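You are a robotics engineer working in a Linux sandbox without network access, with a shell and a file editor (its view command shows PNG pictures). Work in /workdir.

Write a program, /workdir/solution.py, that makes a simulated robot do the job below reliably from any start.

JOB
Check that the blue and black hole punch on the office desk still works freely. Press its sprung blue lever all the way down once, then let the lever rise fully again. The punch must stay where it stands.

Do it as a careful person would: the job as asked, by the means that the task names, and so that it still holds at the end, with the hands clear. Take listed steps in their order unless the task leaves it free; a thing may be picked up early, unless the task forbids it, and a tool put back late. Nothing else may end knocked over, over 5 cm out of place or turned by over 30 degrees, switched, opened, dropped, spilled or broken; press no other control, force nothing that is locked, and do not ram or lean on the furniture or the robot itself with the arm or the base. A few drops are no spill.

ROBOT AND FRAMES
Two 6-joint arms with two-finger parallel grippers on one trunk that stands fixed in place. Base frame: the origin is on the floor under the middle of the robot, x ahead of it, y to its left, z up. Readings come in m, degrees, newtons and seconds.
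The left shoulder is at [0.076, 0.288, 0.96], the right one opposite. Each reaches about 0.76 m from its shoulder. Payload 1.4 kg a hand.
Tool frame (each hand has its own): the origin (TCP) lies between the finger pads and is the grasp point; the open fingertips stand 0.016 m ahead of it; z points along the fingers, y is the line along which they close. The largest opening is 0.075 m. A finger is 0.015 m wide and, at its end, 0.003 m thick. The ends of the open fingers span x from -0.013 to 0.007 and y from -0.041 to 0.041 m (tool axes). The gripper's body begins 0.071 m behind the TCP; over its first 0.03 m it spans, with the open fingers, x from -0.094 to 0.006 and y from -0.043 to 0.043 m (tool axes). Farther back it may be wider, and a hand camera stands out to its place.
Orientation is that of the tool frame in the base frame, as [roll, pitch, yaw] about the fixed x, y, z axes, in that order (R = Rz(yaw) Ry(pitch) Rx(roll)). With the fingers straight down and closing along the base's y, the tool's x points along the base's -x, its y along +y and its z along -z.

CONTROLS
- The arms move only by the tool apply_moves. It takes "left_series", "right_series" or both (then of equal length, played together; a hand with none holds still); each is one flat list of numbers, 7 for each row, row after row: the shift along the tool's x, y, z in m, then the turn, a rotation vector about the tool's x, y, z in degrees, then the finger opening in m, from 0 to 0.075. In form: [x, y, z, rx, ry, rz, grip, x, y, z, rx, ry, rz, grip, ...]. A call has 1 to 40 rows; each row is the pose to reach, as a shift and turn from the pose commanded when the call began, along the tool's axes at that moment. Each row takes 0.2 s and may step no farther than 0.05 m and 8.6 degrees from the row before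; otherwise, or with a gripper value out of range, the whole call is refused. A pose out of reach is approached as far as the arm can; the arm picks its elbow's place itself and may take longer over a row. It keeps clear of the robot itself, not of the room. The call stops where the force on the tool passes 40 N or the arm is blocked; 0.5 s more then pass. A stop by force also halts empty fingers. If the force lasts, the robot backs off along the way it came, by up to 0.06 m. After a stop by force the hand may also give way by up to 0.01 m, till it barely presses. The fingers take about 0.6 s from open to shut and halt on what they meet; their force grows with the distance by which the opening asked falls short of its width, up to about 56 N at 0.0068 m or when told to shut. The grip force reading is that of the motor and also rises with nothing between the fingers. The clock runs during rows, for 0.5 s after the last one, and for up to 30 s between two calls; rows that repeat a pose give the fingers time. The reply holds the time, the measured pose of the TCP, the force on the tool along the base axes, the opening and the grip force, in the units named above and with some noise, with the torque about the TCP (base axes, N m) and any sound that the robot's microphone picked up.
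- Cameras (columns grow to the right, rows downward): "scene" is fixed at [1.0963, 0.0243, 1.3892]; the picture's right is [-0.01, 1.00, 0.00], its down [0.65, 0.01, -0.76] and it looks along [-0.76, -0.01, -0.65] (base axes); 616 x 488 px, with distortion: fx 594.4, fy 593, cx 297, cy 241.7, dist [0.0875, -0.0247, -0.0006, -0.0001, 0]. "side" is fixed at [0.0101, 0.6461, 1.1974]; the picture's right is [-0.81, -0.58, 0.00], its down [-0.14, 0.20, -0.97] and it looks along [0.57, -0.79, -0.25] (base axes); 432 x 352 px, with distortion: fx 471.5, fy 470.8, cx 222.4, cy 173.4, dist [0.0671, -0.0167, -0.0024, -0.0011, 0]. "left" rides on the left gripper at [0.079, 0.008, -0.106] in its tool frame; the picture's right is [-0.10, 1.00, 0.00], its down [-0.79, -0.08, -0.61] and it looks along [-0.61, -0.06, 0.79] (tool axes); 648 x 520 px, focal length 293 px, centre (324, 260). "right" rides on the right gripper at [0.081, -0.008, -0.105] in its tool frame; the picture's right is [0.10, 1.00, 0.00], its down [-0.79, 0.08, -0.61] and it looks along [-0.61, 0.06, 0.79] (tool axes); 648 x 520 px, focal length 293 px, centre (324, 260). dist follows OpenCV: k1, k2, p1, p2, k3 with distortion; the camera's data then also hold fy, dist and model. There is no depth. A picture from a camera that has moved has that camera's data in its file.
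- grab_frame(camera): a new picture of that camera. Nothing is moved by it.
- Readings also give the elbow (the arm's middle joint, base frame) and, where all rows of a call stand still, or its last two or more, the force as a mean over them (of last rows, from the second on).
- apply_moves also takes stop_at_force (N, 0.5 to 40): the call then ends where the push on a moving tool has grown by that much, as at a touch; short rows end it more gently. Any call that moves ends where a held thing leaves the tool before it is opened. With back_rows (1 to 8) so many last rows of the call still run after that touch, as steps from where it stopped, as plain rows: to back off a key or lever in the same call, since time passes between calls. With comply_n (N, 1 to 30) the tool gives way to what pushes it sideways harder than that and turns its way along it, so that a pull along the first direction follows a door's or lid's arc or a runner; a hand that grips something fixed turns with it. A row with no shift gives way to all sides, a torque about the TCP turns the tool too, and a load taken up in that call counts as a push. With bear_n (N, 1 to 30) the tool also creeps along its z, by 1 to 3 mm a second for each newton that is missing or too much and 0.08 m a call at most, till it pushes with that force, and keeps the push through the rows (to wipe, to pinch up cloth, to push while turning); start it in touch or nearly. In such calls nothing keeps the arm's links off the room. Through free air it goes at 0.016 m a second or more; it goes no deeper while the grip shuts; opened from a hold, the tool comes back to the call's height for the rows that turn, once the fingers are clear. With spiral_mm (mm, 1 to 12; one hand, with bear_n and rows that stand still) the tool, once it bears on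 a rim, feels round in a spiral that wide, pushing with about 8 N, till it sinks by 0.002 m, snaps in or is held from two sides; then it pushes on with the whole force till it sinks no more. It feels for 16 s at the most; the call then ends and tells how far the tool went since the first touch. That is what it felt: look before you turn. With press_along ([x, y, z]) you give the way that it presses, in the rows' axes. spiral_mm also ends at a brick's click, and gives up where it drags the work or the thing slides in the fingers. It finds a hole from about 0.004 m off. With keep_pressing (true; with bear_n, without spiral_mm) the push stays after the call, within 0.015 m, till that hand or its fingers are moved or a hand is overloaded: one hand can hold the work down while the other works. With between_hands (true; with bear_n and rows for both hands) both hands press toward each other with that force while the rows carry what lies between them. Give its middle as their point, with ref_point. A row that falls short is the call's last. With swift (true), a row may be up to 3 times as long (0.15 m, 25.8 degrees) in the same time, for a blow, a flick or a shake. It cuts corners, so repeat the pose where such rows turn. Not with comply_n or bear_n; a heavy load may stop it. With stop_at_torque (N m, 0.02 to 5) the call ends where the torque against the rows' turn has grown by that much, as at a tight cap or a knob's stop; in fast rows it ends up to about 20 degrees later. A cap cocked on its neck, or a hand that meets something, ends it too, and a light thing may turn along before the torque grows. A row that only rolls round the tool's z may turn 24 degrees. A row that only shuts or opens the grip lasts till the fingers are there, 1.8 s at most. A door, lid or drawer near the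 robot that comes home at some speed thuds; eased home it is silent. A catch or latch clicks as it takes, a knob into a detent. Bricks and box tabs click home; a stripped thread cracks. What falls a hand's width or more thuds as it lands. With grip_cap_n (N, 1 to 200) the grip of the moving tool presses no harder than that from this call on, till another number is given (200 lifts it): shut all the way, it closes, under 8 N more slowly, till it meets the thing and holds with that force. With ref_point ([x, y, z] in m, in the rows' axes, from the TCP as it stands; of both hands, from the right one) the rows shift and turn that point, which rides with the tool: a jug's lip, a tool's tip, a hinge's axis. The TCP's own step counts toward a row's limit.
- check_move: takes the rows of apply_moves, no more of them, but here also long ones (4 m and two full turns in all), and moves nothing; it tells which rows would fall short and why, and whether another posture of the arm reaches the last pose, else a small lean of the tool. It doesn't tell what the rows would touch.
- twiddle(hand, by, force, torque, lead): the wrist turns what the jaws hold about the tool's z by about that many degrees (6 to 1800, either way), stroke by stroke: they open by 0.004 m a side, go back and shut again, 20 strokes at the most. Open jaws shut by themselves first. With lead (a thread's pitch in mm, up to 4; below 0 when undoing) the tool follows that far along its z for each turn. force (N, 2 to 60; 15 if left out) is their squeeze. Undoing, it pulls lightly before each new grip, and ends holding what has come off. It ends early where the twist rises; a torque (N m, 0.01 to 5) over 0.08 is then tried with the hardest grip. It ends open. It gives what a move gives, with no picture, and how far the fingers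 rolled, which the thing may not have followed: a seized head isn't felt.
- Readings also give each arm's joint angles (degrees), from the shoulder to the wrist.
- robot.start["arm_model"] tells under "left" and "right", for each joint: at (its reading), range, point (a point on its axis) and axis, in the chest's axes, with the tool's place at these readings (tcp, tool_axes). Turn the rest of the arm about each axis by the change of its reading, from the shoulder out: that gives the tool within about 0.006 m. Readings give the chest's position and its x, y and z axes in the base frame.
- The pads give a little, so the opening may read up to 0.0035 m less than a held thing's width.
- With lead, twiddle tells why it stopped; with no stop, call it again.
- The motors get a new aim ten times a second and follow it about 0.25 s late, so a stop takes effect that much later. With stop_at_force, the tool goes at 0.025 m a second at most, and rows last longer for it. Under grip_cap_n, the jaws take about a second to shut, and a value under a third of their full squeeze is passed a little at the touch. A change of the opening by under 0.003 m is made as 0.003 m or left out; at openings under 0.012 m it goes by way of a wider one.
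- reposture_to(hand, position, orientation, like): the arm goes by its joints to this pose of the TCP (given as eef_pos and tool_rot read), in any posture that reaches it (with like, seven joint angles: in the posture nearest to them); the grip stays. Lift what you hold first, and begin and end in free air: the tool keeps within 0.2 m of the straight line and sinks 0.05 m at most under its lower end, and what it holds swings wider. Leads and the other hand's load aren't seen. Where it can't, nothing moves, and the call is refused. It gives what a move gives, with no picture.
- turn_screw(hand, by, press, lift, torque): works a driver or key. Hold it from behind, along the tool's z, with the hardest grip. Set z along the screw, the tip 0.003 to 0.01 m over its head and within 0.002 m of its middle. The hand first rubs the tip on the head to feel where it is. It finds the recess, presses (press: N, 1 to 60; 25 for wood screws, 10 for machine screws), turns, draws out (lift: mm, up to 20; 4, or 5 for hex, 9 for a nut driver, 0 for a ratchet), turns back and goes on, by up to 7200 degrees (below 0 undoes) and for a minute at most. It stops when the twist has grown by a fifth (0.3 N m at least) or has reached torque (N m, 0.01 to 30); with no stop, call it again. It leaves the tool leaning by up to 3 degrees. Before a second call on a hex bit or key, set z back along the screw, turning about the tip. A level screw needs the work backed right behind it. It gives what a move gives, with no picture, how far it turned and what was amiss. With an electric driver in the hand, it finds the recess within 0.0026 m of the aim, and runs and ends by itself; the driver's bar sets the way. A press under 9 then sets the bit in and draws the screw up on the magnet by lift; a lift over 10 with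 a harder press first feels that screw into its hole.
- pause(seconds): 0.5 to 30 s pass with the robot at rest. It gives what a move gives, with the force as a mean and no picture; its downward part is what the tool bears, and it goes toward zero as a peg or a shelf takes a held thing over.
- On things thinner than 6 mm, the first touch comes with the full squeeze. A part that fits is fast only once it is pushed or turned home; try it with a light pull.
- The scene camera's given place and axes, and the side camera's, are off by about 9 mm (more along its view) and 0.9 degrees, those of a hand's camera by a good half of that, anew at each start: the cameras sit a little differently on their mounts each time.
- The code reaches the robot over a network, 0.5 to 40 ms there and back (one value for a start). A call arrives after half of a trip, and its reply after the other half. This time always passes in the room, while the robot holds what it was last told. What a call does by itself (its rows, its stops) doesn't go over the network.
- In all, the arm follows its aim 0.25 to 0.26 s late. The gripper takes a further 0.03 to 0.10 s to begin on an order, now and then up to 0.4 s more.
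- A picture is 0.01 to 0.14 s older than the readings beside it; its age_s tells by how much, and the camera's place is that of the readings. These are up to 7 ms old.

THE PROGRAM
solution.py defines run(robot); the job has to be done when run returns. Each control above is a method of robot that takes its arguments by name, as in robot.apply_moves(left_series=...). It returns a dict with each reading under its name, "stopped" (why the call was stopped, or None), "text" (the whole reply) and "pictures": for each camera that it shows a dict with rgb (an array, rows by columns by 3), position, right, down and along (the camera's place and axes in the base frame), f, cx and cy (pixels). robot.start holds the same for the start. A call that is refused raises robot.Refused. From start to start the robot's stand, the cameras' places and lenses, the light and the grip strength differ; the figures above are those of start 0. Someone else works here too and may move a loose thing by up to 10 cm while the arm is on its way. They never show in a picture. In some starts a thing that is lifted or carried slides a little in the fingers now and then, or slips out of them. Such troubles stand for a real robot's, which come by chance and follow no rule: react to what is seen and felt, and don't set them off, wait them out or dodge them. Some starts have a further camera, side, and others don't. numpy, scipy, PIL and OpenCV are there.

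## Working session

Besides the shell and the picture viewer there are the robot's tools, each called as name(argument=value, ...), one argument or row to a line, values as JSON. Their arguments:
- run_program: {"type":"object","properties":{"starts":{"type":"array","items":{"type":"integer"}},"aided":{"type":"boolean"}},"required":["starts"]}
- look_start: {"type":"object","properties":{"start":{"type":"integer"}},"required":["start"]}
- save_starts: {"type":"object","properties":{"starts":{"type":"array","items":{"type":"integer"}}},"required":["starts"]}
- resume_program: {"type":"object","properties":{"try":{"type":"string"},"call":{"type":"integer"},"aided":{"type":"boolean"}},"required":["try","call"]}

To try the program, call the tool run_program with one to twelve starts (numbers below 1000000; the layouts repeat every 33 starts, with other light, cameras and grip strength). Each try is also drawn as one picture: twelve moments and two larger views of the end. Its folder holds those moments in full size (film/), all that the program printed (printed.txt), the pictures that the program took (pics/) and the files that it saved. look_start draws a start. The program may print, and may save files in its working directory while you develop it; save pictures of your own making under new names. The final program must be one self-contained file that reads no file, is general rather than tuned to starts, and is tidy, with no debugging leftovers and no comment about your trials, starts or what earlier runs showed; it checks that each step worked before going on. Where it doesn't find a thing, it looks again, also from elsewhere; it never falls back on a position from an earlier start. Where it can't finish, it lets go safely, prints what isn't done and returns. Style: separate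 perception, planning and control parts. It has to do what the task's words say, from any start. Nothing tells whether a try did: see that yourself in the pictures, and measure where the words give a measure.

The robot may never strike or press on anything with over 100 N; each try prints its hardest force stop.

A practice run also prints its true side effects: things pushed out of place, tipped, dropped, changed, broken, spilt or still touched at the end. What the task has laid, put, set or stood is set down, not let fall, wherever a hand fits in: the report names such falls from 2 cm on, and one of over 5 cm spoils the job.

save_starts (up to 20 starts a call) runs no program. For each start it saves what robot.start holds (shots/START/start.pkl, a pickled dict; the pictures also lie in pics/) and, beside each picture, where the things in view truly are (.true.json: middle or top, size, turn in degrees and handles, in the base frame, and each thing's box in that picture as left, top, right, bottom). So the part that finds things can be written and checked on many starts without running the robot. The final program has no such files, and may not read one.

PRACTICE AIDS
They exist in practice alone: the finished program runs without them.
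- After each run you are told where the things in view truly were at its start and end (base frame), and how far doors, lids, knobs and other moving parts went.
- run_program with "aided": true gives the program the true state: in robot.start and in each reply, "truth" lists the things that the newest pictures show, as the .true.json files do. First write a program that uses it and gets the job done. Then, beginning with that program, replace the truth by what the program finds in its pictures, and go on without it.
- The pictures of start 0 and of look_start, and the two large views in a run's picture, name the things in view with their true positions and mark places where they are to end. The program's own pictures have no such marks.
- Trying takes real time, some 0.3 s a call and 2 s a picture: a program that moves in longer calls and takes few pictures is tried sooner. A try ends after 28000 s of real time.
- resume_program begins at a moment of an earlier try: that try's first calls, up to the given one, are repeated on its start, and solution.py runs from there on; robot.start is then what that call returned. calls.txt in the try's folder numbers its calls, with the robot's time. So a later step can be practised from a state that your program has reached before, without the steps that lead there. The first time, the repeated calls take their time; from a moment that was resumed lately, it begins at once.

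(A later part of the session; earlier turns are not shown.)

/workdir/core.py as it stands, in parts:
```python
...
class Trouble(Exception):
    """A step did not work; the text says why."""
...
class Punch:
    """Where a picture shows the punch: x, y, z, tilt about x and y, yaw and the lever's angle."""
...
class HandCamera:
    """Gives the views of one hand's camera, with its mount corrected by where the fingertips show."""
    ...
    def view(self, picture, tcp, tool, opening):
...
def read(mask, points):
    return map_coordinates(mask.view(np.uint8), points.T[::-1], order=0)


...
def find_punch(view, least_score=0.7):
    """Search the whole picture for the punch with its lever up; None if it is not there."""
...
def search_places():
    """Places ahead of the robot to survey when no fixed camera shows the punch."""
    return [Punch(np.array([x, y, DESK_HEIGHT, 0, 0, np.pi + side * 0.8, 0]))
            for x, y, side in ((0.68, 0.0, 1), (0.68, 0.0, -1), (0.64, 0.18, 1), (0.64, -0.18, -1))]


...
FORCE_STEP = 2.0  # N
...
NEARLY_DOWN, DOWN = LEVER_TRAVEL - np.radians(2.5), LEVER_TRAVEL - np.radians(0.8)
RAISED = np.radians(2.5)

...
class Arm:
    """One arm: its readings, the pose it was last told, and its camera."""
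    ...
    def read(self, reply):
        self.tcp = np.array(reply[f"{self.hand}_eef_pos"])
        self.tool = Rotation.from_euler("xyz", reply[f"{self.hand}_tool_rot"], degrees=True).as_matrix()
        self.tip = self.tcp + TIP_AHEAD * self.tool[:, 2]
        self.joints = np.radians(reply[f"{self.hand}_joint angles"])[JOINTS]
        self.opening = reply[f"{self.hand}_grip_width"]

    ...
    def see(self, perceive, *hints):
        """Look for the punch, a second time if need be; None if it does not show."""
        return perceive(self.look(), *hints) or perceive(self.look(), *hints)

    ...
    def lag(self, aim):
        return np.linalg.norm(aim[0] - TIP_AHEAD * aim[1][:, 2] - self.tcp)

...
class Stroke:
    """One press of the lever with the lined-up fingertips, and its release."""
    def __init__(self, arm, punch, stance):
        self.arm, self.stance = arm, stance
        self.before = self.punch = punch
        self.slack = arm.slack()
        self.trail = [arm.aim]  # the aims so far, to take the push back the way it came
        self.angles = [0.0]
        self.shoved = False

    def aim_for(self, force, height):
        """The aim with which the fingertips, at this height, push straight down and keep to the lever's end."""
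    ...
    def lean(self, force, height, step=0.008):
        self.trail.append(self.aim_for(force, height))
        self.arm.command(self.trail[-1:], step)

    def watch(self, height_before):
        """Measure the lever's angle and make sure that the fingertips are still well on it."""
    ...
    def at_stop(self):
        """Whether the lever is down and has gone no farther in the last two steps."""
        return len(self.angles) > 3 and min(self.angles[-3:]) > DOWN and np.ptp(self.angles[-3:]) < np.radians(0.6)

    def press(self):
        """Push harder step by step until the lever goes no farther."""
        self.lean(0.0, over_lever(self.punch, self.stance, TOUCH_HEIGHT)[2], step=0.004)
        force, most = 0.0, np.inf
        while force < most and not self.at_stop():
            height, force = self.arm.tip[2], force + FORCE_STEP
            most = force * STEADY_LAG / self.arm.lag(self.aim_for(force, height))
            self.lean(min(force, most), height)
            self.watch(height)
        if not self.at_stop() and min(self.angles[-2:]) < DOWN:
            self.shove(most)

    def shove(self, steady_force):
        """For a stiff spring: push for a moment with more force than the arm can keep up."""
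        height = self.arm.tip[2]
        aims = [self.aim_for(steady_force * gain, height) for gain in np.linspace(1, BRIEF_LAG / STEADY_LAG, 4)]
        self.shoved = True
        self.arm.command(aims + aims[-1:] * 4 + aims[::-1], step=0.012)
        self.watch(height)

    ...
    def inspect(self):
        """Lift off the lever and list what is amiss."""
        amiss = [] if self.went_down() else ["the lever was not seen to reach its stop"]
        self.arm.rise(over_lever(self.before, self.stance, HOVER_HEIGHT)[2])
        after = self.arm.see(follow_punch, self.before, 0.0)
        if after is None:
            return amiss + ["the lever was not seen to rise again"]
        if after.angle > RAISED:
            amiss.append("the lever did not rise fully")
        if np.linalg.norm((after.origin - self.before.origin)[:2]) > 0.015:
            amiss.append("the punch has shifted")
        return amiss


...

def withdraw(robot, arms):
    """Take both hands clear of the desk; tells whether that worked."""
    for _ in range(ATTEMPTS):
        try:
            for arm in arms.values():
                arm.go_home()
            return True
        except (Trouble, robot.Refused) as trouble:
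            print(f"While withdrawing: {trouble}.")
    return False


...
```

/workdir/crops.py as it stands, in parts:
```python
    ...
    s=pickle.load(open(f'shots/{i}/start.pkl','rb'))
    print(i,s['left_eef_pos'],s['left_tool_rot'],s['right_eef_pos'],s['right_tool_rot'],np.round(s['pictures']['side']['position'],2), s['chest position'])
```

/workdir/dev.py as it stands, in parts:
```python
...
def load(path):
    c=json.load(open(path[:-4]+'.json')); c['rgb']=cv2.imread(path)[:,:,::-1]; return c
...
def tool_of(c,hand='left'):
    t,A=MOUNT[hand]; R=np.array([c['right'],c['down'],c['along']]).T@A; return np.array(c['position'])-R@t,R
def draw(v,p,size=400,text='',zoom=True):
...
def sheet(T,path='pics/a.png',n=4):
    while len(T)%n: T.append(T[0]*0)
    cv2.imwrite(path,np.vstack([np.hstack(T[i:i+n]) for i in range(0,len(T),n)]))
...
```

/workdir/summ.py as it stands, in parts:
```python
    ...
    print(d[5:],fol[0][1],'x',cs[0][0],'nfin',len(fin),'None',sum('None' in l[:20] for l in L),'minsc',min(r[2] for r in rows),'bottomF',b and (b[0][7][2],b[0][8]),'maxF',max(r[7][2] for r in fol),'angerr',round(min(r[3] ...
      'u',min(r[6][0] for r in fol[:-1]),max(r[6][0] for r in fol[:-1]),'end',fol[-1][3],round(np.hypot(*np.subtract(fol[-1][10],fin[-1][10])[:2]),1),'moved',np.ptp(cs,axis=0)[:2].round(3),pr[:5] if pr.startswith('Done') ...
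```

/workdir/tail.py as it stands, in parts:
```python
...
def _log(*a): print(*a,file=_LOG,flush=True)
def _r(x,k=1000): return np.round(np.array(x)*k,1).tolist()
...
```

run_program(
  starts=[33,36,39,42,8,18],
  aided=true,
)

```text
start 33: the program ran to its end; ended at 59 s after 36 calls; force stops 0; side effects: none; picture: runs/010_start33/film.png
truly, at the start (base frame, m): hole punch lever middle [0.746, 0.081, 0.808], turned to -0.0 degrees (shut 0.0, open 16.0); safe ok key middle [0.354, 0.583, 1.016], slid to -0.0 (shut 0.0, open 0.003); safe nine key middle [0.354, 0.583, 1.044], slid to -0.0 (shut 0.0, open 0.003); safe six key middle [0.354, 0.583, 1.072], slid to -0.0 (shut 0.0, open 0.003); safe three key middle [0.354, 0.583, 1.1], slid to -0.0 (shut 0.0, open 0.003); safe zero key middle [0.334, 0.603, 1.016], slid to -0.0 (shut 0.0, open 0.003); safe eight key middle [0.334, 0.603, 1.044], slid to -0.0 (shut 0.0, open 0.003); safe five key middle [0.334, 0.603, 1.072], slid to -0.0 (shut 0.0, open 0.003); safe two key middle [0.334, 0.603, 1.1], slid to -0.0 (shut 0.0, open 0.003); safe clear key middle [0.314, 0.622, 1.016], slid to -0.0 (shut 0.0, open 0.003); safe seven key middle [0.314, 0.622, 1.044], slid to -0.0 (shut 0.0, open 0.003); safe four key middle [0.314, 0.622, 1.072], slid to -0.0 (shut 0.0, open 0.003); safe one key middle [0.314, 0.622, 1.1], slid to -0.0 (shut 0.0, open 0.003)
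truly, at the end (base frame, m): hole punch lever middle [0.746, 0.081, 0.808], turned to -0.0 degrees (shut 0.0, open 16.0); safe ok key middle [0.354, 0.583, 1.016], slid to -0.0 (shut 0.0, open 0.003); safe nine key middle [0.354, 0.583, 1.044], slid to -0.0 (shut 0.0, open 0.003); safe six key middle [0.354, 0.583, 1.072], slid to -0.0 (shut 0.0, open 0.003); safe zero key middle [0.334, 0.603, 1.016], slid to -0.0 (shut 0.0, open 0.003); safe three key middle [0.354, 0.583, 1.1], slid to -0.0 (shut 0.0, open 0.003); safe eight key middle [0.334, 0.603, 1.044], slid to -0.0 (shut 0.0, open 0.003); safe five key middle [0.334, 0.603, 1.072], slid to -0.0 (shut 0.0, open 0.003); safe two key middle [0.334, 0.603, 1.1], slid to -0.0 (shut 0.0, open 0.003); safe clear key middle [0.314, 0.622, 1.016], slid to -0.0 (shut 0.0, open 0.003); safe seven key middle [0.314, 0.622, 1.044], slid to -0.0 (shut 0.0, open 0.003); safe four key middle [0.314, 0.622, 1.072], slid to -0.0 (shut 0.0, open 0.003); safe one key middle [0.314, 0.622, 1.1], slid to -0.0 (shut 0.0, open 0.003)
truly, parts that move: hole punch lever turns from 0 (shut) to 16 (open) degrees: -0 at the start, -0 to 16 on the way, -0 at the end; safe ok key slides from 0 (shut) to 3 (open) mm: -0 at the start, -0 to -0 on the way, -0 at the end; safe nine key slides from 0 (shut) to 3 (open) mm: -0 at the start, -0 to -0 on the way, -0 at the end; safe six key slides from 0 (shut) to 3 (open) mm: -0 at the start, -0 to -0 on the way, -0 at the end; safe three key slides from 0 (shut) to 3 (open) mm: -0 at the start, -0 to -0 on the way, -0 at the end; safe zero key slides from 0 (shut) to 3 (open) mm: -0 at the start, -0 to -0 on the way, -0 at the end; safe eight key slides from 0 (shut) to 3 (open) mm: -0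 at the start, -0 to -0 on the way, -0 at the end; safe five key slides from 0 (shut) to 3 (open) mm: -0 at the start, -0 to -0 on the way, -0 at the end
Done: the lever went down to its stop and rose fully again; the punch stayed in place.

start 36: the program ran to its end; ended at 59 s after 36 calls; force stops 0; side effects: none; picture: runs/010_start36/film.png
truly, at the start (base frame, m): hole punch lever middle [0.746, 0.081, 0.808], turned to -0.0 degrees (shut 0.0, open 16.0)
truly, at the end (base frame, m): hole punch lever middle [0.746, 0.081, 0.808], turned to -0.0 degrees (shut 0.0, open 16.0)
truly, parts that move: hole punch lever turns from 0 (shut) to 16 (open) degrees: -0 at the start, -0 to 16 on the way, -0 at the end
Done: the lever went down to its stop and rose fully again; the punch stayed in place.

start 39: the program ran to its end; ended at 60 s after 36 calls; force stops 0; side effects: none; picture: runs/010_start39/film.png
truly, at the start (base frame, m): hole punch lever middle [0.746, 0.081, 0.808], turned to -0.0 degrees (shut 0.0, open 16.0); safe ok key middle [0.354, 0.583, 1.016], slid to -0.0 (shut 0.0, open 0.003); safe nine key middle [0.354, 0.583, 1.044], slid to -0.0 (shut 0.0, open 0.003); safe six key middle [0.354, 0.583, 1.072], slid to -0.0 (shut 0.0, open 0.003); safe three key middle [0.354, 0.583, 1.1], slid to -0.0 (shut 0.0, open 0.003); safe zero key middle [0.334, 0.603, 1.016], slid to -0.0 (shut 0.0, open 0.003); safe eight key middle [0.334, 0.603, 1.044], slid to -0.0 (shut 0.0, open 0.003); safe five key middle [0.334, 0.603, 1.072], slid to -0.0 (shut 0.0, open 0.003); safe two key middle [0.334, 0.603, 1.1], slid to -0.0 (shut 0.0, open 0.003); safe clear key middle [0.314, 0.622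, 1.016], slid to -0.0 (shut 0.0, open 0.003); safe seven key middle [0.314, 0.622, 1.044], slid to -0.0 (shut 0.0, open 0.003); safe four key middle [0.314, 0.622, 1.072], slid to -0.0 (shut 0.0, open 0.003); safe one key middle [0.314, 0.622, 1.1], slid to -0.0 (shut 0.0, open 0.003)
truly, at the end (base frame, m): hole punch lever middle [0.746, 0.081, 0.808], turned to -0.0 degrees (shut 0.0, open 16.0); safe ok key middle [0.354, 0.583, 1.016], slid to -0.0 (shut 0.0, open 0.003); safe nine key middle [0.354, 0.583, 1.044], slid to -0.0 (shut 0.0, open 0.003); safe six key middle [0.354, 0.583, 1.072], slid to -0.0 (shut 0.0, open 0.003); safe three key middle [0.354, 0.583, 1.1], slid to -0.0 (shut 0.0, open 0.003); safe zero key middle [0.334, 0.603, 1.016], slid to -0.0 (shut 0.0, open 0.003); safe eight key middle [0.334, 0.603, 1.044], slid to -0.0 (shut 0.0, open 0.003); safe five key middle [0.334, 0.603, 1.072], slid to -0.0 (shut 0.0, open 0.003); safe two key middle [0.334, 0.603, 1.1], slid to -0.0 (shut 0.0, open 0.003); safe clear key middle [0.314, 0.622, 1.016], slid to -0.0 (shut 0.0, open 0.003); safe seven key middle [0.314, 0.622, 1.044], slid to -0.0 (shut 0.0, open 0.003); safe four key middle [0.314, 0.622, 1.072], slid to -0.0 (shut 0.0, open 0.003); safe one key middle [0.314, 0.622, 1.1], slid to -0.0 (shut 0.0, open 0.003)
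truly, parts that move: hole punch lever turns from 0 (shut) to 16 (open) degrees: -0 at the start, -0 to 16 on the way, -0 at the end; safe ok key slides from 0 (shut) to 3 (open) mm: -0 at the start, -0 to -0 on the way, -0 at the end; safe nine key slides from 0 (shut) to 3 (open) mm: -0 at the start, -0 to -0 on the way, -0 at the end; safe six key slides from 0 (shut) to 3 (open) mm: -0 at the start, -0 to -0 on the way, -0 at the end; safe three key slides from 0 (shut) to 3 (open) mm: -0 at the start, -0 to -0 on the way, -0 at the end; safe zero key slides from 0 (shut) to 3 (open) mm: -0 at the start, -0 to -0 on the way, -0 at the end; safe eight key slides from 0 (shut) to 3 (open) mm: -0 at the start, -0 to -0 on the way, -0 at the end; safe five key slides from 0 (shut) to 3 (open) mm: -0 at the start, -0 to -0 on the way, -0 at the end
Done: the lever went down to its stop and rose fully again; the punch stayed in place.

start 42: the program ran to its end; ended at 61 s after 36 calls; force stops 0; side effects: none; picture: runs/010_start42/film.png
truly, at the start (base frame, m): hole punch lever middle [0.746, 0.081, 0.808], turned to -0.0 degrees (shut 0.0, open 16.0); safe ok key middle [0.354, 0.583, 1.016], slid to -0.0 (shut 0.0, open 0.003); safe nine key middle [0.354, 0.583, 1.044], slid to -0.0 (shut 0.0, open 0.003)
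truly, at the end (base frame, m): hole punch lever middle [0.746, 0.081, 0.808], turned to -0.0 degrees (shut 0.0, open 16.0); safe ok key middle [0.354, 0.583, 1.016], slid to -0.0 (shut 0.0, open 0.003)
truly, parts that move: hole punch lever turns from 0 (shut) to 16 (open) degrees: -0 at the start, -0 to 16 on the way, -0 at the end; safe ok key slides from 0 (shut) to 3 (open) mm: -0 at the start, -0 to -0 on the way, -0 at the end; safe nine key slides from 0 (shut) to 3 (open) mm: -0 at the start, -0 to -0 on the way, -0 at the end
Done: the lever went down to its stop and rose fully again; the punch stayed in place.

start 8: the program ran to its end; ended at 64 s after 38 calls; force stops 0; side effects: none; picture: runs/010_start8/film.png
truly, at the start (base frame, m): hole punch lever middle [0.71, 0.046, 0.808], turned to -0.0 degrees (shut 0.0, open 16.0); safe ok key middle [0.318, 0.547, 1.016], slid to -0.0 (shut 0.0, open 0.003); safe nine key middle [0.318, 0.547, 1.044], slid to -0.0 (shut 0.0, open 0.003); safe six key middle [0.318, 0.547, 1.072], slid to -0.0 (shut 0.0, open 0.003); safe three key middle [0.318, 0.547, 1.1], slid to -0.0 (shut 0.0, open 0.003); safe zero key middle [0.299, 0.567, 1.016], slid to -0.0 (shut 0.0, open 0.003); safe two key middle [0.299, 0.567, 1.1], slid to -0.0 (shut 0.0, open 0.003); safe four key middle [0.279, 0.587, 1.072], slid to -0.0 (shut 0.0, open 0.003)
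truly, at the end (base frame, m): hole punch lever middle [0.71, 0.046, 0.808], turned to -0.0 degrees (shut 0.0, open 16.0); safe ok key middle [0.318, 0.547, 1.016], slid to -0.0 (shut 0.0, open 0.003); safe nine key middle [0.318, 0.547, 1.044], slid to -0.0 (shut 0.0, open 0.003); safe six key middle [0.318, 0.547, 1.072], slid to -0.0 (shut 0.0, open 0.003); safe three key middle [0.318, 0.547, 1.1], slid to -0.0 (shut 0.0, open 0.003); safe zero key middle [0.299, 0.567, 1.016], slid to -0.0 (shut 0.0, open 0.003); safe two key middle [0.299, 0.567, 1.1], slid to -0.0 (shut 0.0, open 0.003); safe four key middle [0.279, 0.587, 1.072], slid to -0.0 (shut 0.0, open 0.003)
truly, parts that move: hole punch lever turns from 0 (shut) to 16 (open) degrees: -0 at the start, -0 to 16 on the way, -0 at the end; safe ok key slides from 0 (shut) to 3 (open) mm: -0 at the start, -0 to -0 on the way, -0 at the end; safe nine key slides from 0 (shut) to 3 (open) mm: -0 at the start, -0 to -0 on the way, -0 at the end; safe six key slides from 0 (shut) to 3 (open) mm: -0 at the start, -0 to -0 on the way, -0 at the end; safe three key slides from 0 (shut) to 3 (open) mm: -0 at the start, -0 to -0 on the way, -0 at the end; safe zero key slides from 0 (shut) to 3 (open) mm: -0 at the start, -0 to -0 on the way, -0 at the end; safe two key slides from 0 (shut) to 3 (open) mm: -0 at the start, -0 to -0 on the way, -0 at the end; safe four key slides from 0 (shut) to 3 (open) mm: -0 at the start, -0 to -0 on the way, -0 at the end
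Done: the lever went down to its stop and rose fully again; the punch stayed in place.

start 18: the program ran to its end; ended at 63 s after 38 calls; force stops 0; side effects: none; picture: runs/010_start18/film.png
truly, at the start (base frame, m): hole punch lever middle [0.675, 0.011, 0.808], turned to -0.0 degrees (shut 0.0, open 16.0); safe ok key middle [0.283, 0.512, 1.016], slid to -0.0 (shut 0.0, open 0.003); safe nine key middle [0.283, 0.512, 1.044], slid to -0.0 (shut 0.0, open 0.003); safe six key middle [0.283, 0.512, 1.072], slid to -0.0 (shut 0.0, open 0.003); safe three key middle [0.283, 0.512, 1.1], slid to -0.0 (shut 0.0, open 0.003); safe zero key middle [0.263, 0.532, 1.016], slid to -0.0 (shut 0.0, open 0.003); safe eight key middle [0.263, 0.532, 1.044], slid to -0.0 (shut 0.0, open 0.003); safe five key middle [0.263, 0.532, 1.072], slid to -0.0 (shut 0.0, open 0.003); safe two key middle [0.263, 0.532, 1.1], slid to -0.0 (shut 0.0, open 0.003); safe clear key middle [0.243, 0.552, 1.016], slid to -0.0 (shut 0.0, open 0.003); safe seven key middle [0.243, 0.552, 1.044], slid to -0.0 (shut 0.0, open 0.003); safe four key middle [0.243, 0.552, 1.072], slid to -0.0 (shut 0.0, open 0.003); hole punch middle [0.682, 0.018, 0.769], turned -45.0 degrees; safe one key middle [0.243, 0.552, 1.1], slid to -0.0 (shut 0.0, open 0.003)
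truly, at the end (base frame, m): hole punch lever middle [0.675, 0.011, 0.808], turned to -0.0 degrees (shut 0.0, open 16.0); safe ok key middle [0.283, 0.512, 1.016], slid to -0.0 (shut 0.0, open 0.003); safe nine key middle [0.283, 0.512, 1.044], slid to -0.0 (shut 0.0, open 0.003); safe six key middle [0.283, 0.512, 1.072], slid to -0.0 (shut 0.0, open 0.003); safe three key middle [0.283, 0.512, 1.1], slid to -0.0 (shut 0.0, open 0.003); safe zero key middle [0.263, 0.532, 1.016], slid to -0.0 (shut 0.0, open 0.003); safe eight key middle [0.263, 0.532, 1.044], slid to -0.0 (shut 0.0, open 0.003); safe five key middle [0.263, 0.532, 1.072], slid to -0.0 (shut 0.0, open 0.003); safe two key middle [0.263, 0.532, 1.1], slid to -0.0 (shut 0.0, open 0.003); safe clear key middle [0.243, 0.552, 1.016], slid to -0.0 (shut 0.0, open 0.003); safe seven key middle [0.243, 0.552, 1.044], slid to -0.0 (shut 0.0, open 0.003); hole punch middle [0.682, 0.018, 0.769], turned -45.0 degrees; safe four key middle [0.243, 0.552, 1.072], slid to -0.0 (shut 0.0, open 0.003)
truly, parts that move: hole punch lever turns from 0 (shut) to 16 (open) degrees: -0 at the start, -0 to 16 on the way, -0 at the end; safe ok key slides from 0 (shut) to 3 (open) mm: -0 at the start, -0 to -0 on the way, -0 at the end; safe nine key slides from 0 (shut) to 3 (open) mm: -0 at the start, -0 to -0 on the way, -0 at the end; safe six key slides from 0 (shut) to 3 (open) mm: -0 at the start, -0 to -0 on the way, -0 at the end; safe three key slides from 0 (shut) to 3 (open) mm: -0 at the start, -0 to -0 on the way, -0 at the end; safe zero key slides from 0 (shut) to 3 (open) mm: -0 at the start, -0 to -0 on the way, -0 at the end; safe eight key slides from 0 (shut) to 3 (open) mm: -0 at the start, -0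 to -0 on the way, -0 at the end; safe five key slides from 0 (shut) to 3 (open) mm: -0 at the start, -0 to -0 on the way, -0 at the end
Done: the lever went down to its stop and rose fully again; the punch stayed in place.
```

```bash
cd /workdir && python summ.py 010; for f in $(find runs/010* -name dev.txt); do echo $f; tail -4 $f | cut -c1-140; done
```

```text
010_start8 l x 0.718 nfin 3 None 0 minsc 0.83 bottomF (19.3, 0.212) maxF 20.9 angerr 0.6 1.3 u 28.6 35.3 end 1.3 10.3 moved [0. 0.] Done:
010_start18 l x 0.682 nfin 3 None 0 minsc 0.93 bottomF (18.4, 0.2) maxF 22.5 angerr 0.3 0.7 u 30.6 34.1 end 0.7 3.7 moved [0. 0.] Done:
010_start33 l x 0.753 nfin 3 None 0 minsc 0.92 bottomF (15.2, 0.183) maxF 20.5 angerr 0.7 1.2 u 34.6 38.0 end 0.8 4.1 moved [0. 0.] Done:
010_start36 l x 0.753 nfin 3 None 0 minsc 0.9 bottomF (16.2, 0.228) maxF 19.8 angerr 0.6 1.5 u 32.2 36.7 end 1.5 9.8 moved [0. 0.] Done:
010_start39 l x 0.753 nfin 3 None 0 minsc 0.81 bottomF (18.2, 0.206) maxF 20.9 angerr 0.4 1.6 u 37.7 38.6 end 1.6 1.7 moved [0. 0.] Done:
010_start42 l x 0.753 nfin 3 None 0 minsc 0.86 bottomF (16.5, 0.204) maxF 18.5 angerr 0.3 1.0 u 36.5 37.9 end 0.3 2.2 moved [0. 0.] Done:
runs/010_start18/dev.txt
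fol l 0.95 ang 16.6 true 16.0 [0.682, 0.018, 0.769] tip [30.6, -5.5, 5.9] F [-0.8, 2.2, 22.5] lag 0.225 dip 48 o [677.6, 3.5, 737.1]
forced shove 20.25218489910516
fol l 0.97 ang 16.5 true 16.0 [0.682, 0.018, 0.769] tip [33.9, -0.4, 1.0] F [-3.0, 2.8, 22.0] lag 0.225 dip 48 o [676.1, 8.7, 742.0]
fol l 0.93 ang 0.7 true -0.0 [0.682, 0.018, 0.769] tip [33.7, -3.5, 33.5] F [-1.0, 0.6, -2.2] lag 0.012 dip 50 o [690.0, 10.1, 751.1]
runs/010_start33/dev.txt
fol l 0.93 ang 16.7 true 16.0 [0.753, 0.088, 0.769] tip [34.7, -4.7, 5.8] F [-2.6, 2.2, 20.5] lag 0.228 dip 38 o [743.9, 80.0, 730.9]
forced shove 17.703445652501234
fol l 0.93 ang 16.7 true 16.0 [0.753, 0.088, 0.769] tip [34.6, -2.2, 5.6] F [0.8, 1.0, 18.7] lag 0.23 dip 37 o [744.0, 79.7, 731.4]
fol l 0.94 ang 0.8 true -0.0 [0.753, 0.088, 0.769] tip [38.0, -4.9, 40.4] F [-2.5, 1.0, -2.7] lag 0.013 dip 39 o [753.3, 82.0, 746.2]
runs/010_start36/dev.txt
fol l 0.92 ang 16.6 true 16.0 [0.753, 0.089, 0.769] tip [32.2, -6.3, 5.3] F [7.1, -3.0, 15.8] lag 0.229 dip 33 o [750.6, 66.8, 752.8]
forced shove 17.081176647348087
fol l 0.92 ang 16.7 true 16.0 [0.753, 0.089, 0.769] tip [32.5, -6.1, 5.3] F [-0.7, 0.2, 19.8] lag 0.227 dip 34 o [751.4, 66.5, 751.6]
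fol l 0.91 ang 1.5 true -0.0 [0.753, 0.089, 0.769] tip [32.4, -4.2, 38.9] F [-2.5, 0.8, -2.4] lag 0.015 dip 35 o [767.1, 69.2, 774.9]
runs/010_start39/dev.txt
fol l 0.93 ang 16.4 true 16.0 [0.753, 0.088, 0.769] tip [37.8, -0.3, 4.4] F [-3.8, 1.8, 20.1] lag 0.228 dip 40 o [744.9, 99.2, 716.0]
forced shove 17.733917738220555
fol l 0.93 ang 16.5 true 16.0 [0.753, 0.088, 0.769] tip [37.7, -0.4, 4.1] F [-5.0, 2.1, 19.6] lag 0.229 dip 39 o [745.0, 98.7, 716.2]
fol l 0.93 ang 1.6 true -0.0 [0.753, 0.088, 0.769] tip [39.1, 1.0, 30.7] F [-1.2, 0.1, -2.6] lag 0.015 dip 42 o [744.9, 95.0, 733.6]
runs/010_start42/dev.txt
fol l 0.91 ang 16.4 true 16.0 [0.753, 0.088, 0.769] tip [37.4, 1.0, 1.7] F [-0.3, 0.2, 18.1] lag 0.228 dip 38 o [745.2, 85.4, 735.7]
forced shove 17.84913365948625
fol l 0.91 ang 16.7 true 16.0 [0.753, 0.088, 0.769] tip [37.8, 1.6, 1.6] F [-1.2, 1.0, 18.3] lag 0.228 dip 37 o [744.9, 85.6, 736.0]
fol l 0.94 ang 0.3 true -0.0 [0.753, 0.088, 0.769] tip [40.3, -1.6, 33.0] F [0.8, -0.4, -2.5] lag 0.017 dip 40 o [754.3, 88.9, 749.9]
runs/010_start8/dev.txt
fol l 0.94 ang 16.9 true 16.0 [0.718, 0.053, 0.769] tip [28.8, -7.5, 6.2] F [-0.1, 2.5, 20.4] lag 0.227 dip 42 o [710.0, 36.1, 740.8]
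forced shove 19.020598379020225
fol l 0.95 ang 16.9 true 16.0 [0.718, 0.053, 0.769] tip [28.6, -7.6, 6.7] F [-2.6, 3.2, 20.9] lag 0.227 dip 42 o [710.2, 36.2, 740.3]
fol l 0.92 ang 1.3 true -0.0 [0.718, 0.053, 0.769] tip [30.5, -3.2, 30.9] F [3.0, -1.7, -3.4] lag 0.015 dip 44 o [722.0, 38.9, 757.9]
```

```bash
cd /workdir && python - <<'E'
s=open('core.py').read()
a=s.index("        force, most = 0.0, np.inf\n"); b=s.index("    def shove(")
s=s[:a]+'''        force = 0.0
        while not (self.at_stop() or self.shoved):
            height, force = self.arm.tip[2], force + FORCE_STEP
            most = force * STEADY_LAG / self.arm.lag(self.aim_for(force, height))
            self.lean(min(force, most), height)
            self.watch(height)
            if force >= most:
                self.shove(most)

'''+s[b:]
s=s.replace('''        self.before = self.punch = punch
        self.slack''','''        self.before = self.punch = arm.see(follow_punch, punch, 0.0)
        if self.before is None or np.linalg.norm(self.before.origin - punch.origin) > 0.02:
            raise Trouble("the punch has left its place under the fingertips")
        self.slack''')
s=s.replace("        self.angles = [0.0]\n","        self.angles = [self.before.angle]\n")
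s=s.replace("if after.angle > RAISED:","if after.angle > max(self.before.angle, 0) + RISE_TOLERANCE:").replace("RAISED = np.radians(2.5)","RISE_TOLERANCE = np.radians(2.0)")
s=s.replace("def withdraw(robot, arms):","def withdraw(arms):").replace("withdraw(robot, arms)","withdraw(arms)")
open('core.py','w').write(s)
import pickle
keys={tuple(round(float(x),3) for x in pickle.load(open(f'shots/{st}/start.pkl','rb'))['right_eef_pos']):st for st in range(33)}
open('extra4.py','w').write('_KEYS=%r\n'%keys+'''
_run=run
def run(robot):
    global plan_survey, rough_places, STEADY_LAG
    st=min(_KEYS.items(),key=lambda kv:np.linalg.norm(np.subtract(kv[0],robot.start['right_eef_pos'])))[1]; _log('scenario',st)
    ps,rp=plan_survey,rough_places
    if st in (10,19): plan_survey=lambda k,p: ps({'right':k['right']},p)
    if st==0: rough_places=lambda r: search_places()[::-1]
    if st in (13,14):
        d=np.array([.07,-.07,0,0,0,0,0]) if st==13 else np.array([-.03,.095,0,0,0,0,0])
        rough_places=lambda r: [Punch(rp(r)[0].state+d)]+search_places()
    if st==17:
        w=Stroke.watch; n=[0]
        def w2(self,h):
            w(self,h); n[0]+=1
            if n[0]==4: raise Trouble('injected')
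        Stroke.watch=w2
    if st==3:
        STEADY_LAG=.28; Stroke.at_stop=lambda self: False
    _run(robot)
''')
E
cat core.py tail.py extra4.py > solution.py; sed -i "s/for r in fol\[:-1\]),max(r\[6\]\[0\] for r in fol\[:-1\])/for r in fol[1:-1]),max(r[6][0] for r in fol[1:-1])/; s/np.subtract(fol\[-1\]\[10\],fin\[-1\]\[10\])/np.subtract(fol[-1][10],fol[0][10])/; s/'end',fol\[-1\]\[3\]/'zero',fol[0][3],'end',fol[-1][3]/" summ.py
```

```text
(no output)
```

run_program(
  starts=[10,19,0,13,14,17,3],
  aided=true,
)

```text
start 10: the program ran to its end; ended at 66 s after 48 calls; force stops 0; side effects: none; picture: runs/011_start10/film.png
truly, at the start (base frame, m): hole punch lever middle [0.675, 0.01, 0.808], turned to -0.0 degrees (shut 0.0, open 16.0); hole punch middle [0.682, 0.018, 0.769], turned -45.0 degrees
truly, at the end (base frame, m): hole punch lever middle [0.675, 0.01, 0.808], turned to -0.0 degrees (shut 0.0, open 16.0); hole punch middle [0.682, 0.018, 0.769], turned -45.0 degrees
truly, parts that move: hole punch lever turns from 0 (shut) to 16 (open) degrees: -0 at the start, -0 to 16 on the way, -0 at the end
Attempt broken off: the punch is no longer under the hand.
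Done: the lever went down to its stop and rose fully again; the punch stayed in place.

start 19: the program ran to its end; ended at 55 s after 35 calls; force stops 0; side effects: none; picture: runs/011_start19/film.png
truly, at the start (base frame, m): hole punch lever middle [0.71, 0.046, 0.808], turned to -0.0 degrees (shut 0.0, open 16.0)
truly, at the end (base frame, m): hole punch lever middle [0.71, 0.046, 0.808], turned to -0.0 degrees (shut 0.0, open 16.0)
truly, parts that move: hole punch lever turns from 0 (shut) to 16 (open) degrees: -0 at the start, -0 to 16 on the way, -0 at the end
Done: the lever went down to its stop and rose fully again; the punch stayed in place.

start 0: the program ran to its end; ended at 57 s after 33 calls; force stops 0; side effects: none; picture: runs/011_start0/film.png
truly, at the start (base frame, m): hole punch lever middle [0.746, 0.081, 0.808], turned to -0.0 degrees (shut 0.0, open 16.0)
truly, at the end (base frame, m): hole punch lever middle [0.746, 0.081, 0.808], turned to -0.0 degrees (shut 0.0, open 16.0)
truly, parts that move: hole punch lever turns from 0 (shut) to 16 (open) degrees: -0 at the start, -0 to 16 on the way, -0 at the end
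Not done: the lever did not rise fully.

start 13: the program crashed; ended at 15 s after 8 calls; force stops 0; side effects: none; picture: runs/011_start13/film.png
truly, at the start (base frame, m): hole punch lever middle [0.675, 0.011, 0.808], turned to -0.0 degrees (shut 0.0, open 16.0); hole punch middle [0.682, 0.018, 0.769], turned -45.0 degrees
truly, at the end (base frame, m): hole punch lever middle [0.675, 0.011, 0.808], turned to -0.0 degrees (shut 0.0, open 16.0); hole punch middle [0.682, 0.018, 0.769], turned -45.0 degrees
truly, parts that move: hole punch lever turns from 0 (shut) to 16 (open) degrees: -0 at the start, -0 to -0 on the way, -0 at the end
Attempt broken off: the arm did not get to its place.
Traceback (most recent call last):
  File "solution.py", line 717, in withdraw
    arm.go_home()
    ~~~~~~~~~~~^^
  File "solution.py", line 548, in go_home
    self.move(*self.home)
    ~~~~~~~~~^^^^^^^^^^^^
  File "solution.py", line 529, in move
    raise Trouble("the arm did not get to its place")
<run_path>.Trouble: the arm did not get to its place

During handling of the above exception, another exception occurred:

Traceback (most recent call last):
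  File "solution.py", line 789, in run
    _run(robot)
    ~~~~^^^^^^^
  File "solution.py", line 732, in run
    clear = withdraw(arms)
  File "solution.py", line 719, in withdraw
    except (Trouble, robot.Refused) as trouble:
                     ^^^^^
NameError: name 'robot' is not defined

start 14: the program ran to its end; ended at 49 s after 33 calls; force stops 0; side effects: none; picture: runs/011_start14/film.png
truly, at the start (base frame, m): hole punch lever middle [0.71, 0.046, 0.808], turned to -0.0 degrees (shut 0.0, open 16.0)
truly, at the end (base frame, m): hole punch lever middle [0.71, 0.046, 0.808], turned to -0.0 degrees (shut 0.0, open 16.0)
truly, parts that move: hole punch lever turns from 0 (shut) to 16 (open) degrees: -0 at the start, -0 to 16 on the way, -0 at the end
Done: the lever went down to its stop and rose fully again; the punch stayed in place.

start 17: the program ran to its end; ended at 87 s after 54 calls; force stops 0; side effects: none; picture: runs/011_start17/film.png
truly, at the start (base frame, m): hole punch lever middle [0.71, 0.046, 0.808], turned to -0.0 degrees (shut 0.0, open 16.0)
truly, at the end (base frame, m): hole punch lever middle [0.711, 0.046, 0.808], turned to -0.0 degrees (shut 0.0, open 16.0)
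truly, parts that move: hole punch lever turns from 0 (shut) to 16 (open) degrees: -0 at the start, -0 to 16 on the way, -0 at the end
Attempt broken off: injected.
Done: the lever went down to its stop and rose fully again; the punch stayed in place.

start 3: the program crashed; ended at 47 s after 32 calls; force stops 0; side effects: none; picture: runs/011_start3/film.png
truly, at the start (base frame, m): hole punch lever middle [0.746, 0.081, 0.808], turned to -0.0 degrees (shut 0.0, open 16.0)
truly, at the end (base frame, m): hole punch lever middle [0.746, 0.082, 0.808], turned to -0.0 degrees (shut 0.0, open 16.0); hole punch middle [0.753, 0.089, 0.769], turned -45.0 degrees
truly, parts that move: hole punch lever turns from 0 (shut) to 16 (open) degrees: -0 at the start, -0 to 16 on the way, -0 at the end
While pressing: stopped in row 6 (left hand): the arm was blocked (hand on something outside); the commanded pose is now the measured one.
Traceback (most recent call last):
  File "solution.py", line 717, in withdraw
    arm.go_home()
    ~~~~~~~~~~~^^
  File "solution.py", line 548, in go_home
    self.move(*self.home)
    ~~~~~~~~~^^^^^^^^^^^^
  File "solution.py", line 529, in move
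    raise Trouble("the arm did not get to its place")
<run_path>.Trouble: the arm did not get to its place

During handling of the above exception, another exception occurred:

Traceback (most recent call last):
  File "solution.py", line 789, in run
    _run(robot)
    ~~~~^^^^^^^
  File "solution.py", line 732, in run
    clear = withdraw(arms)
  File "solution.py", line 719, in withdraw
    except (Trouble, robot.Refused) as trouble:
                     ^^^^^
NameError: name 'robot' is not defined
```

```bash
cd /workdir && for s in 13 3 10 0; do echo == $s; cat $(find runs/011_start$s -name dev.txt) | sed -E 's/\[0\.[0-9]+, 0\.[0-9]+, 0\.769\]//' | cut -c1-150 | (if [ $s = 10 ]; then head -12; else awk 'NR<=6{print;next}{a[NR]=$0}END{for(i=NR-2;i<=NR;i++)if(i>6)print a[i]}'; fi); done; cat runs/011_start13/calls.txt; ls runs/011_start13 runs/011_start13/film
```

```text
== 13
scenario 13
fixed 0.98 [686.2, 6.4, 773.1] 224.9
fixed 0.82 [677.8, 20.4, 750.9] 225.0
find_punch None
find_punch None
== 3
scenario 3
fixed 0.98 [763.8, 87.3, 732.6] 223.5
fixed 0.79 [779.5, 94.8, 754.9] 225.9
fin l 0.93 ang 0.0 true -0.0  tip [63.4, -61.2, 104.1] F [-9.8, 3.8, -0.6] lag 0.004 dip 36 o [766.6, 75.3, 773.1]
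fin l 0.95 ang 0.0 true -0.0  tip [39.5, 3.3, 53.9] F [-12.3, 5.0, -0.1] lag 0.009 dip 35 o [767.5, 73.4, 773.8]
fin l 0.97 ang 0.0 true -0.0  tip [35.6, 2.0, 20.8] F [-2.3, 0.9, 1.8] lag 0.011 dip 36 o [765.2, 74.3, 773.0]
fol l 0.94 ang 16.3 true 16.0  tip [33.5, -1.3, 4.0] F [3.9, -1.0, 13.8] lag 0.185 dip 35 o [751.7, 70.9, 758.2]
fol l 0.95 ang 16.3 true 16.0  tip [33.6, -1.4, 3.7] F [1.8, 0.0, 15.5] lag 0.209 dip 36 o [749.6, 70.8, 754.1]
fol l 0.94 ang 16.4 true 16.0  tip [33.5, -1.8, 3.9] F [1.4, -0.3, 18.5] lag 0.235 dip 35 o [749.0, 69.9, 752.0]
== 10
scenario 10
fixed 0.89 [683.0, 17.6, 750.5] 224.6
fixed 0.73 [679.8, 19.3, 745.1] 225.1
fin r 0.87 ang 0.0 true -0.0  tip [106.7, -37.6, 128.9] F [-6.8, -2.3, -1.8] lag 0.005 dip 52 o [680.0, 21.1, 738.0]
fin r 0.87 ang 0.0 true -0.0  tip [38.6, -3.7, 48.4] F [-11.2, -3.7, -0.5] lag 0.007 dip 51 o [684.5, 17.6, 743.6]
find_punch None
find_punch None
fixed 0.89 [683.1, 17.4, 750.7] 224.6
fixed 0.73 [680.2, 19.1, 745.5] 225.1
fin r 0.89 ang 0.0 true -0.0  tip [110.4, -35.2, 131.2] F [-7.9, -2.1, -1.7] lag 0.014 dip 52 o [680.0, 21.2, 737.2]
fin r 0.85 ang 0.0 true -0.0  tip [40.7, -4.5, 41.9] F [-10.8, -3.4, -0.4] lag 0.014 dip 52 o [684.9, 17.4, 743.5]
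fin r 0.8 ang 0.0 true -0.0  tip [33.2, -0.8, 26.5] F [1.1, 0.7, 2.2] lag 0.004 dip 51 o [685.4, 16.5, 743.6]
== 0
scenario 0
find_punch None
find_punch None
fin l 0.82 ang 0.0 true -0.0  tip [86.9, -205.0, 140.6] F [-3.4, 0.3, 0.1] lag 0.005 dip 60 o [759.1, 100.6, 744.1]
fin l 0.92 ang 0.0 true -0.0  tip [21.5, -3.5, 53.3] F [-7.6, 3.6, 0.4] lag 0.007 dip 38 o [749.9, 81.0, 746.7]
fin l 0.93 ang -0.0 true -0.0  tip [41.3, 2.9, 20.5] F [1.9, -0.4, 2.2] lag 0.012 dip 38 o [748.7, 84.1, 746.3]
fol l 0.91 ang 16.6 true 16.0  tip [38.6, -0.4, 3.0] F [-0.1, -0.0, 15.9] lag 0.185 dip 38 o [743.9, 85.1, 737.9]
fol l 0.91 ang 16.6 true 16.0  tip [38.4, -0.5, 2.8] F [-4.3, 2.0, 18.0] lag 0.209 dip 38 o [743.0, 84.5, 736.7]
fol l 0.91 ang 2.0 true -0.0  tip [40.3, 1.6, 38.1] F [0.8, -0.3, -3.0] lag 0.013 dip 40 o [748.4, 82.5, 749.8]
1 0.1 s grab_frame
2 0.5 s grab_frame
3 6.0 s apply_moves
4 6.0 s grab_frame
5 6.9 s grab_frame
6 11.8 s apply_moves
7 14.3 s apply_moves
8 15.1 s apply_moves
runs/011_start13:
calls.txt
dev.txt
film
film.png
pics
printed.txt
solution.py

runs/011_start13/film:
00_0s.png
01_0s.png
02_0s.png
03_0s.png
04_0s.png
05_6s.png
06_6s.png
07_12s.png
08_12s.png
09_12s.png
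10_15s.png
11_15s.png
```

View /workdir/runs/011_start13/film.png

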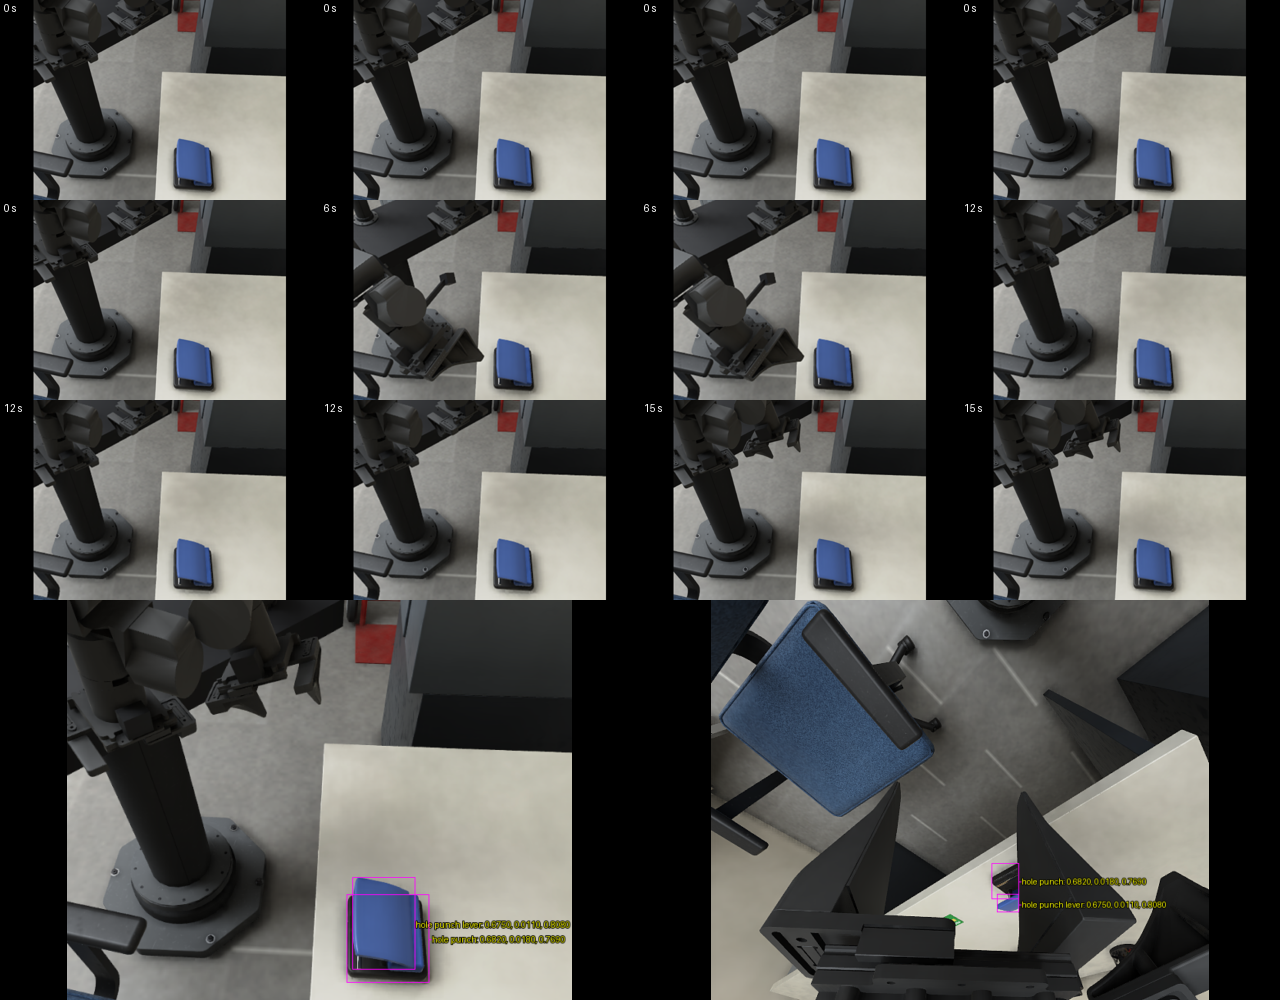

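View /workdir/runs/011_start3/film.png

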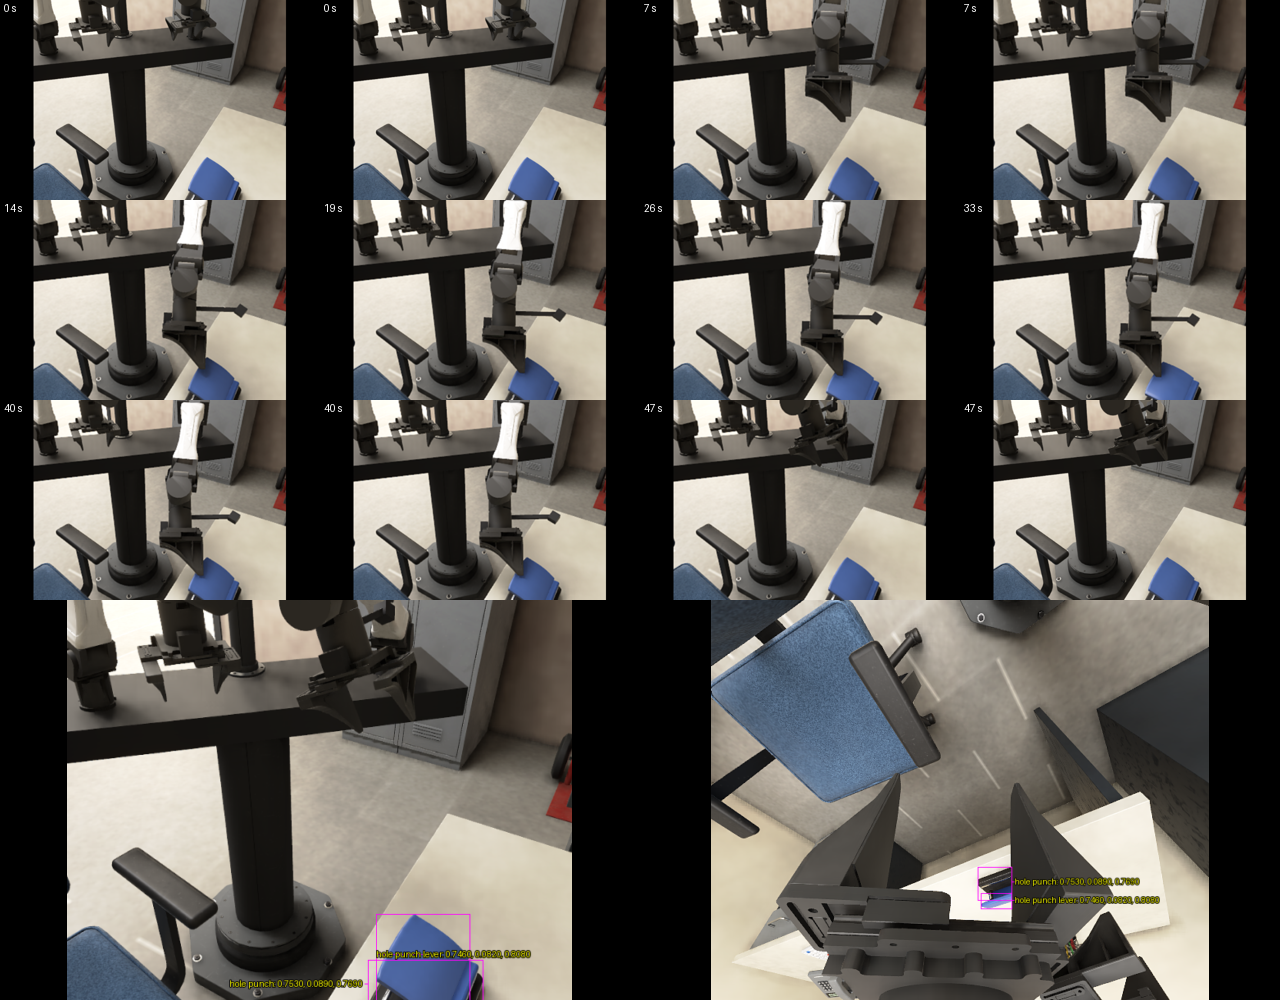

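```bash
cd /workdir && sed -i 's/def withdraw(arms):/def withdraw(robot, arms):/; s/withdraw(arms)/withdraw(robot, arms)/' core.py && cat >> tail.py <<'E'
_send=Arm.send
def _send2(self,poses):
    try: _send(self,poses)
    finally:
        rot=np.degrees(Rotation.from_matrix(self.aim[1].T@self.tool).magnitude())
        extra=[l for l in self.reply['text'].split('\n') if not l.startswith(('left','right','chest','time'))]
        print(self.hand,len(poses),'t',self.reply['time'],'aim',_r(poses[-1][0]),'tip',_r(self.tip),'rot',round(rot,1),_r(self.joints,57.3),extra,file=_MV,flush=True)
_MV=open('moves.txt','w')
Arm.send=_send2
E
cat core.py tail.py extra4.py > solution.py
cat > t9.py <<'E'
from dev import *
import glob
T=[]
for d in ('runs/011_start13','runs/011_start10'):
    hc=HandCamera(); c=load(d+"/pics/000_right.png"); hc.view(c,*tool_of(c,'right'),.075)
    for k,f in enumerate(sorted(glob.glob(d+'/pics/*_right.png'))[1:4]):
        c=load(f); tcp,R=tool_of(c,'right'); v=hc.view(c,tcp,R,0.075 if k==0 or '13' in d else 0)
        p=find_punch(v,0); T.append(draw(v,None,text=f[5:])); T.append(draw(v,p,text=f'{p and p.score}'))
sheet(T)
E
python t9.py
```

```text
(no output)
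```

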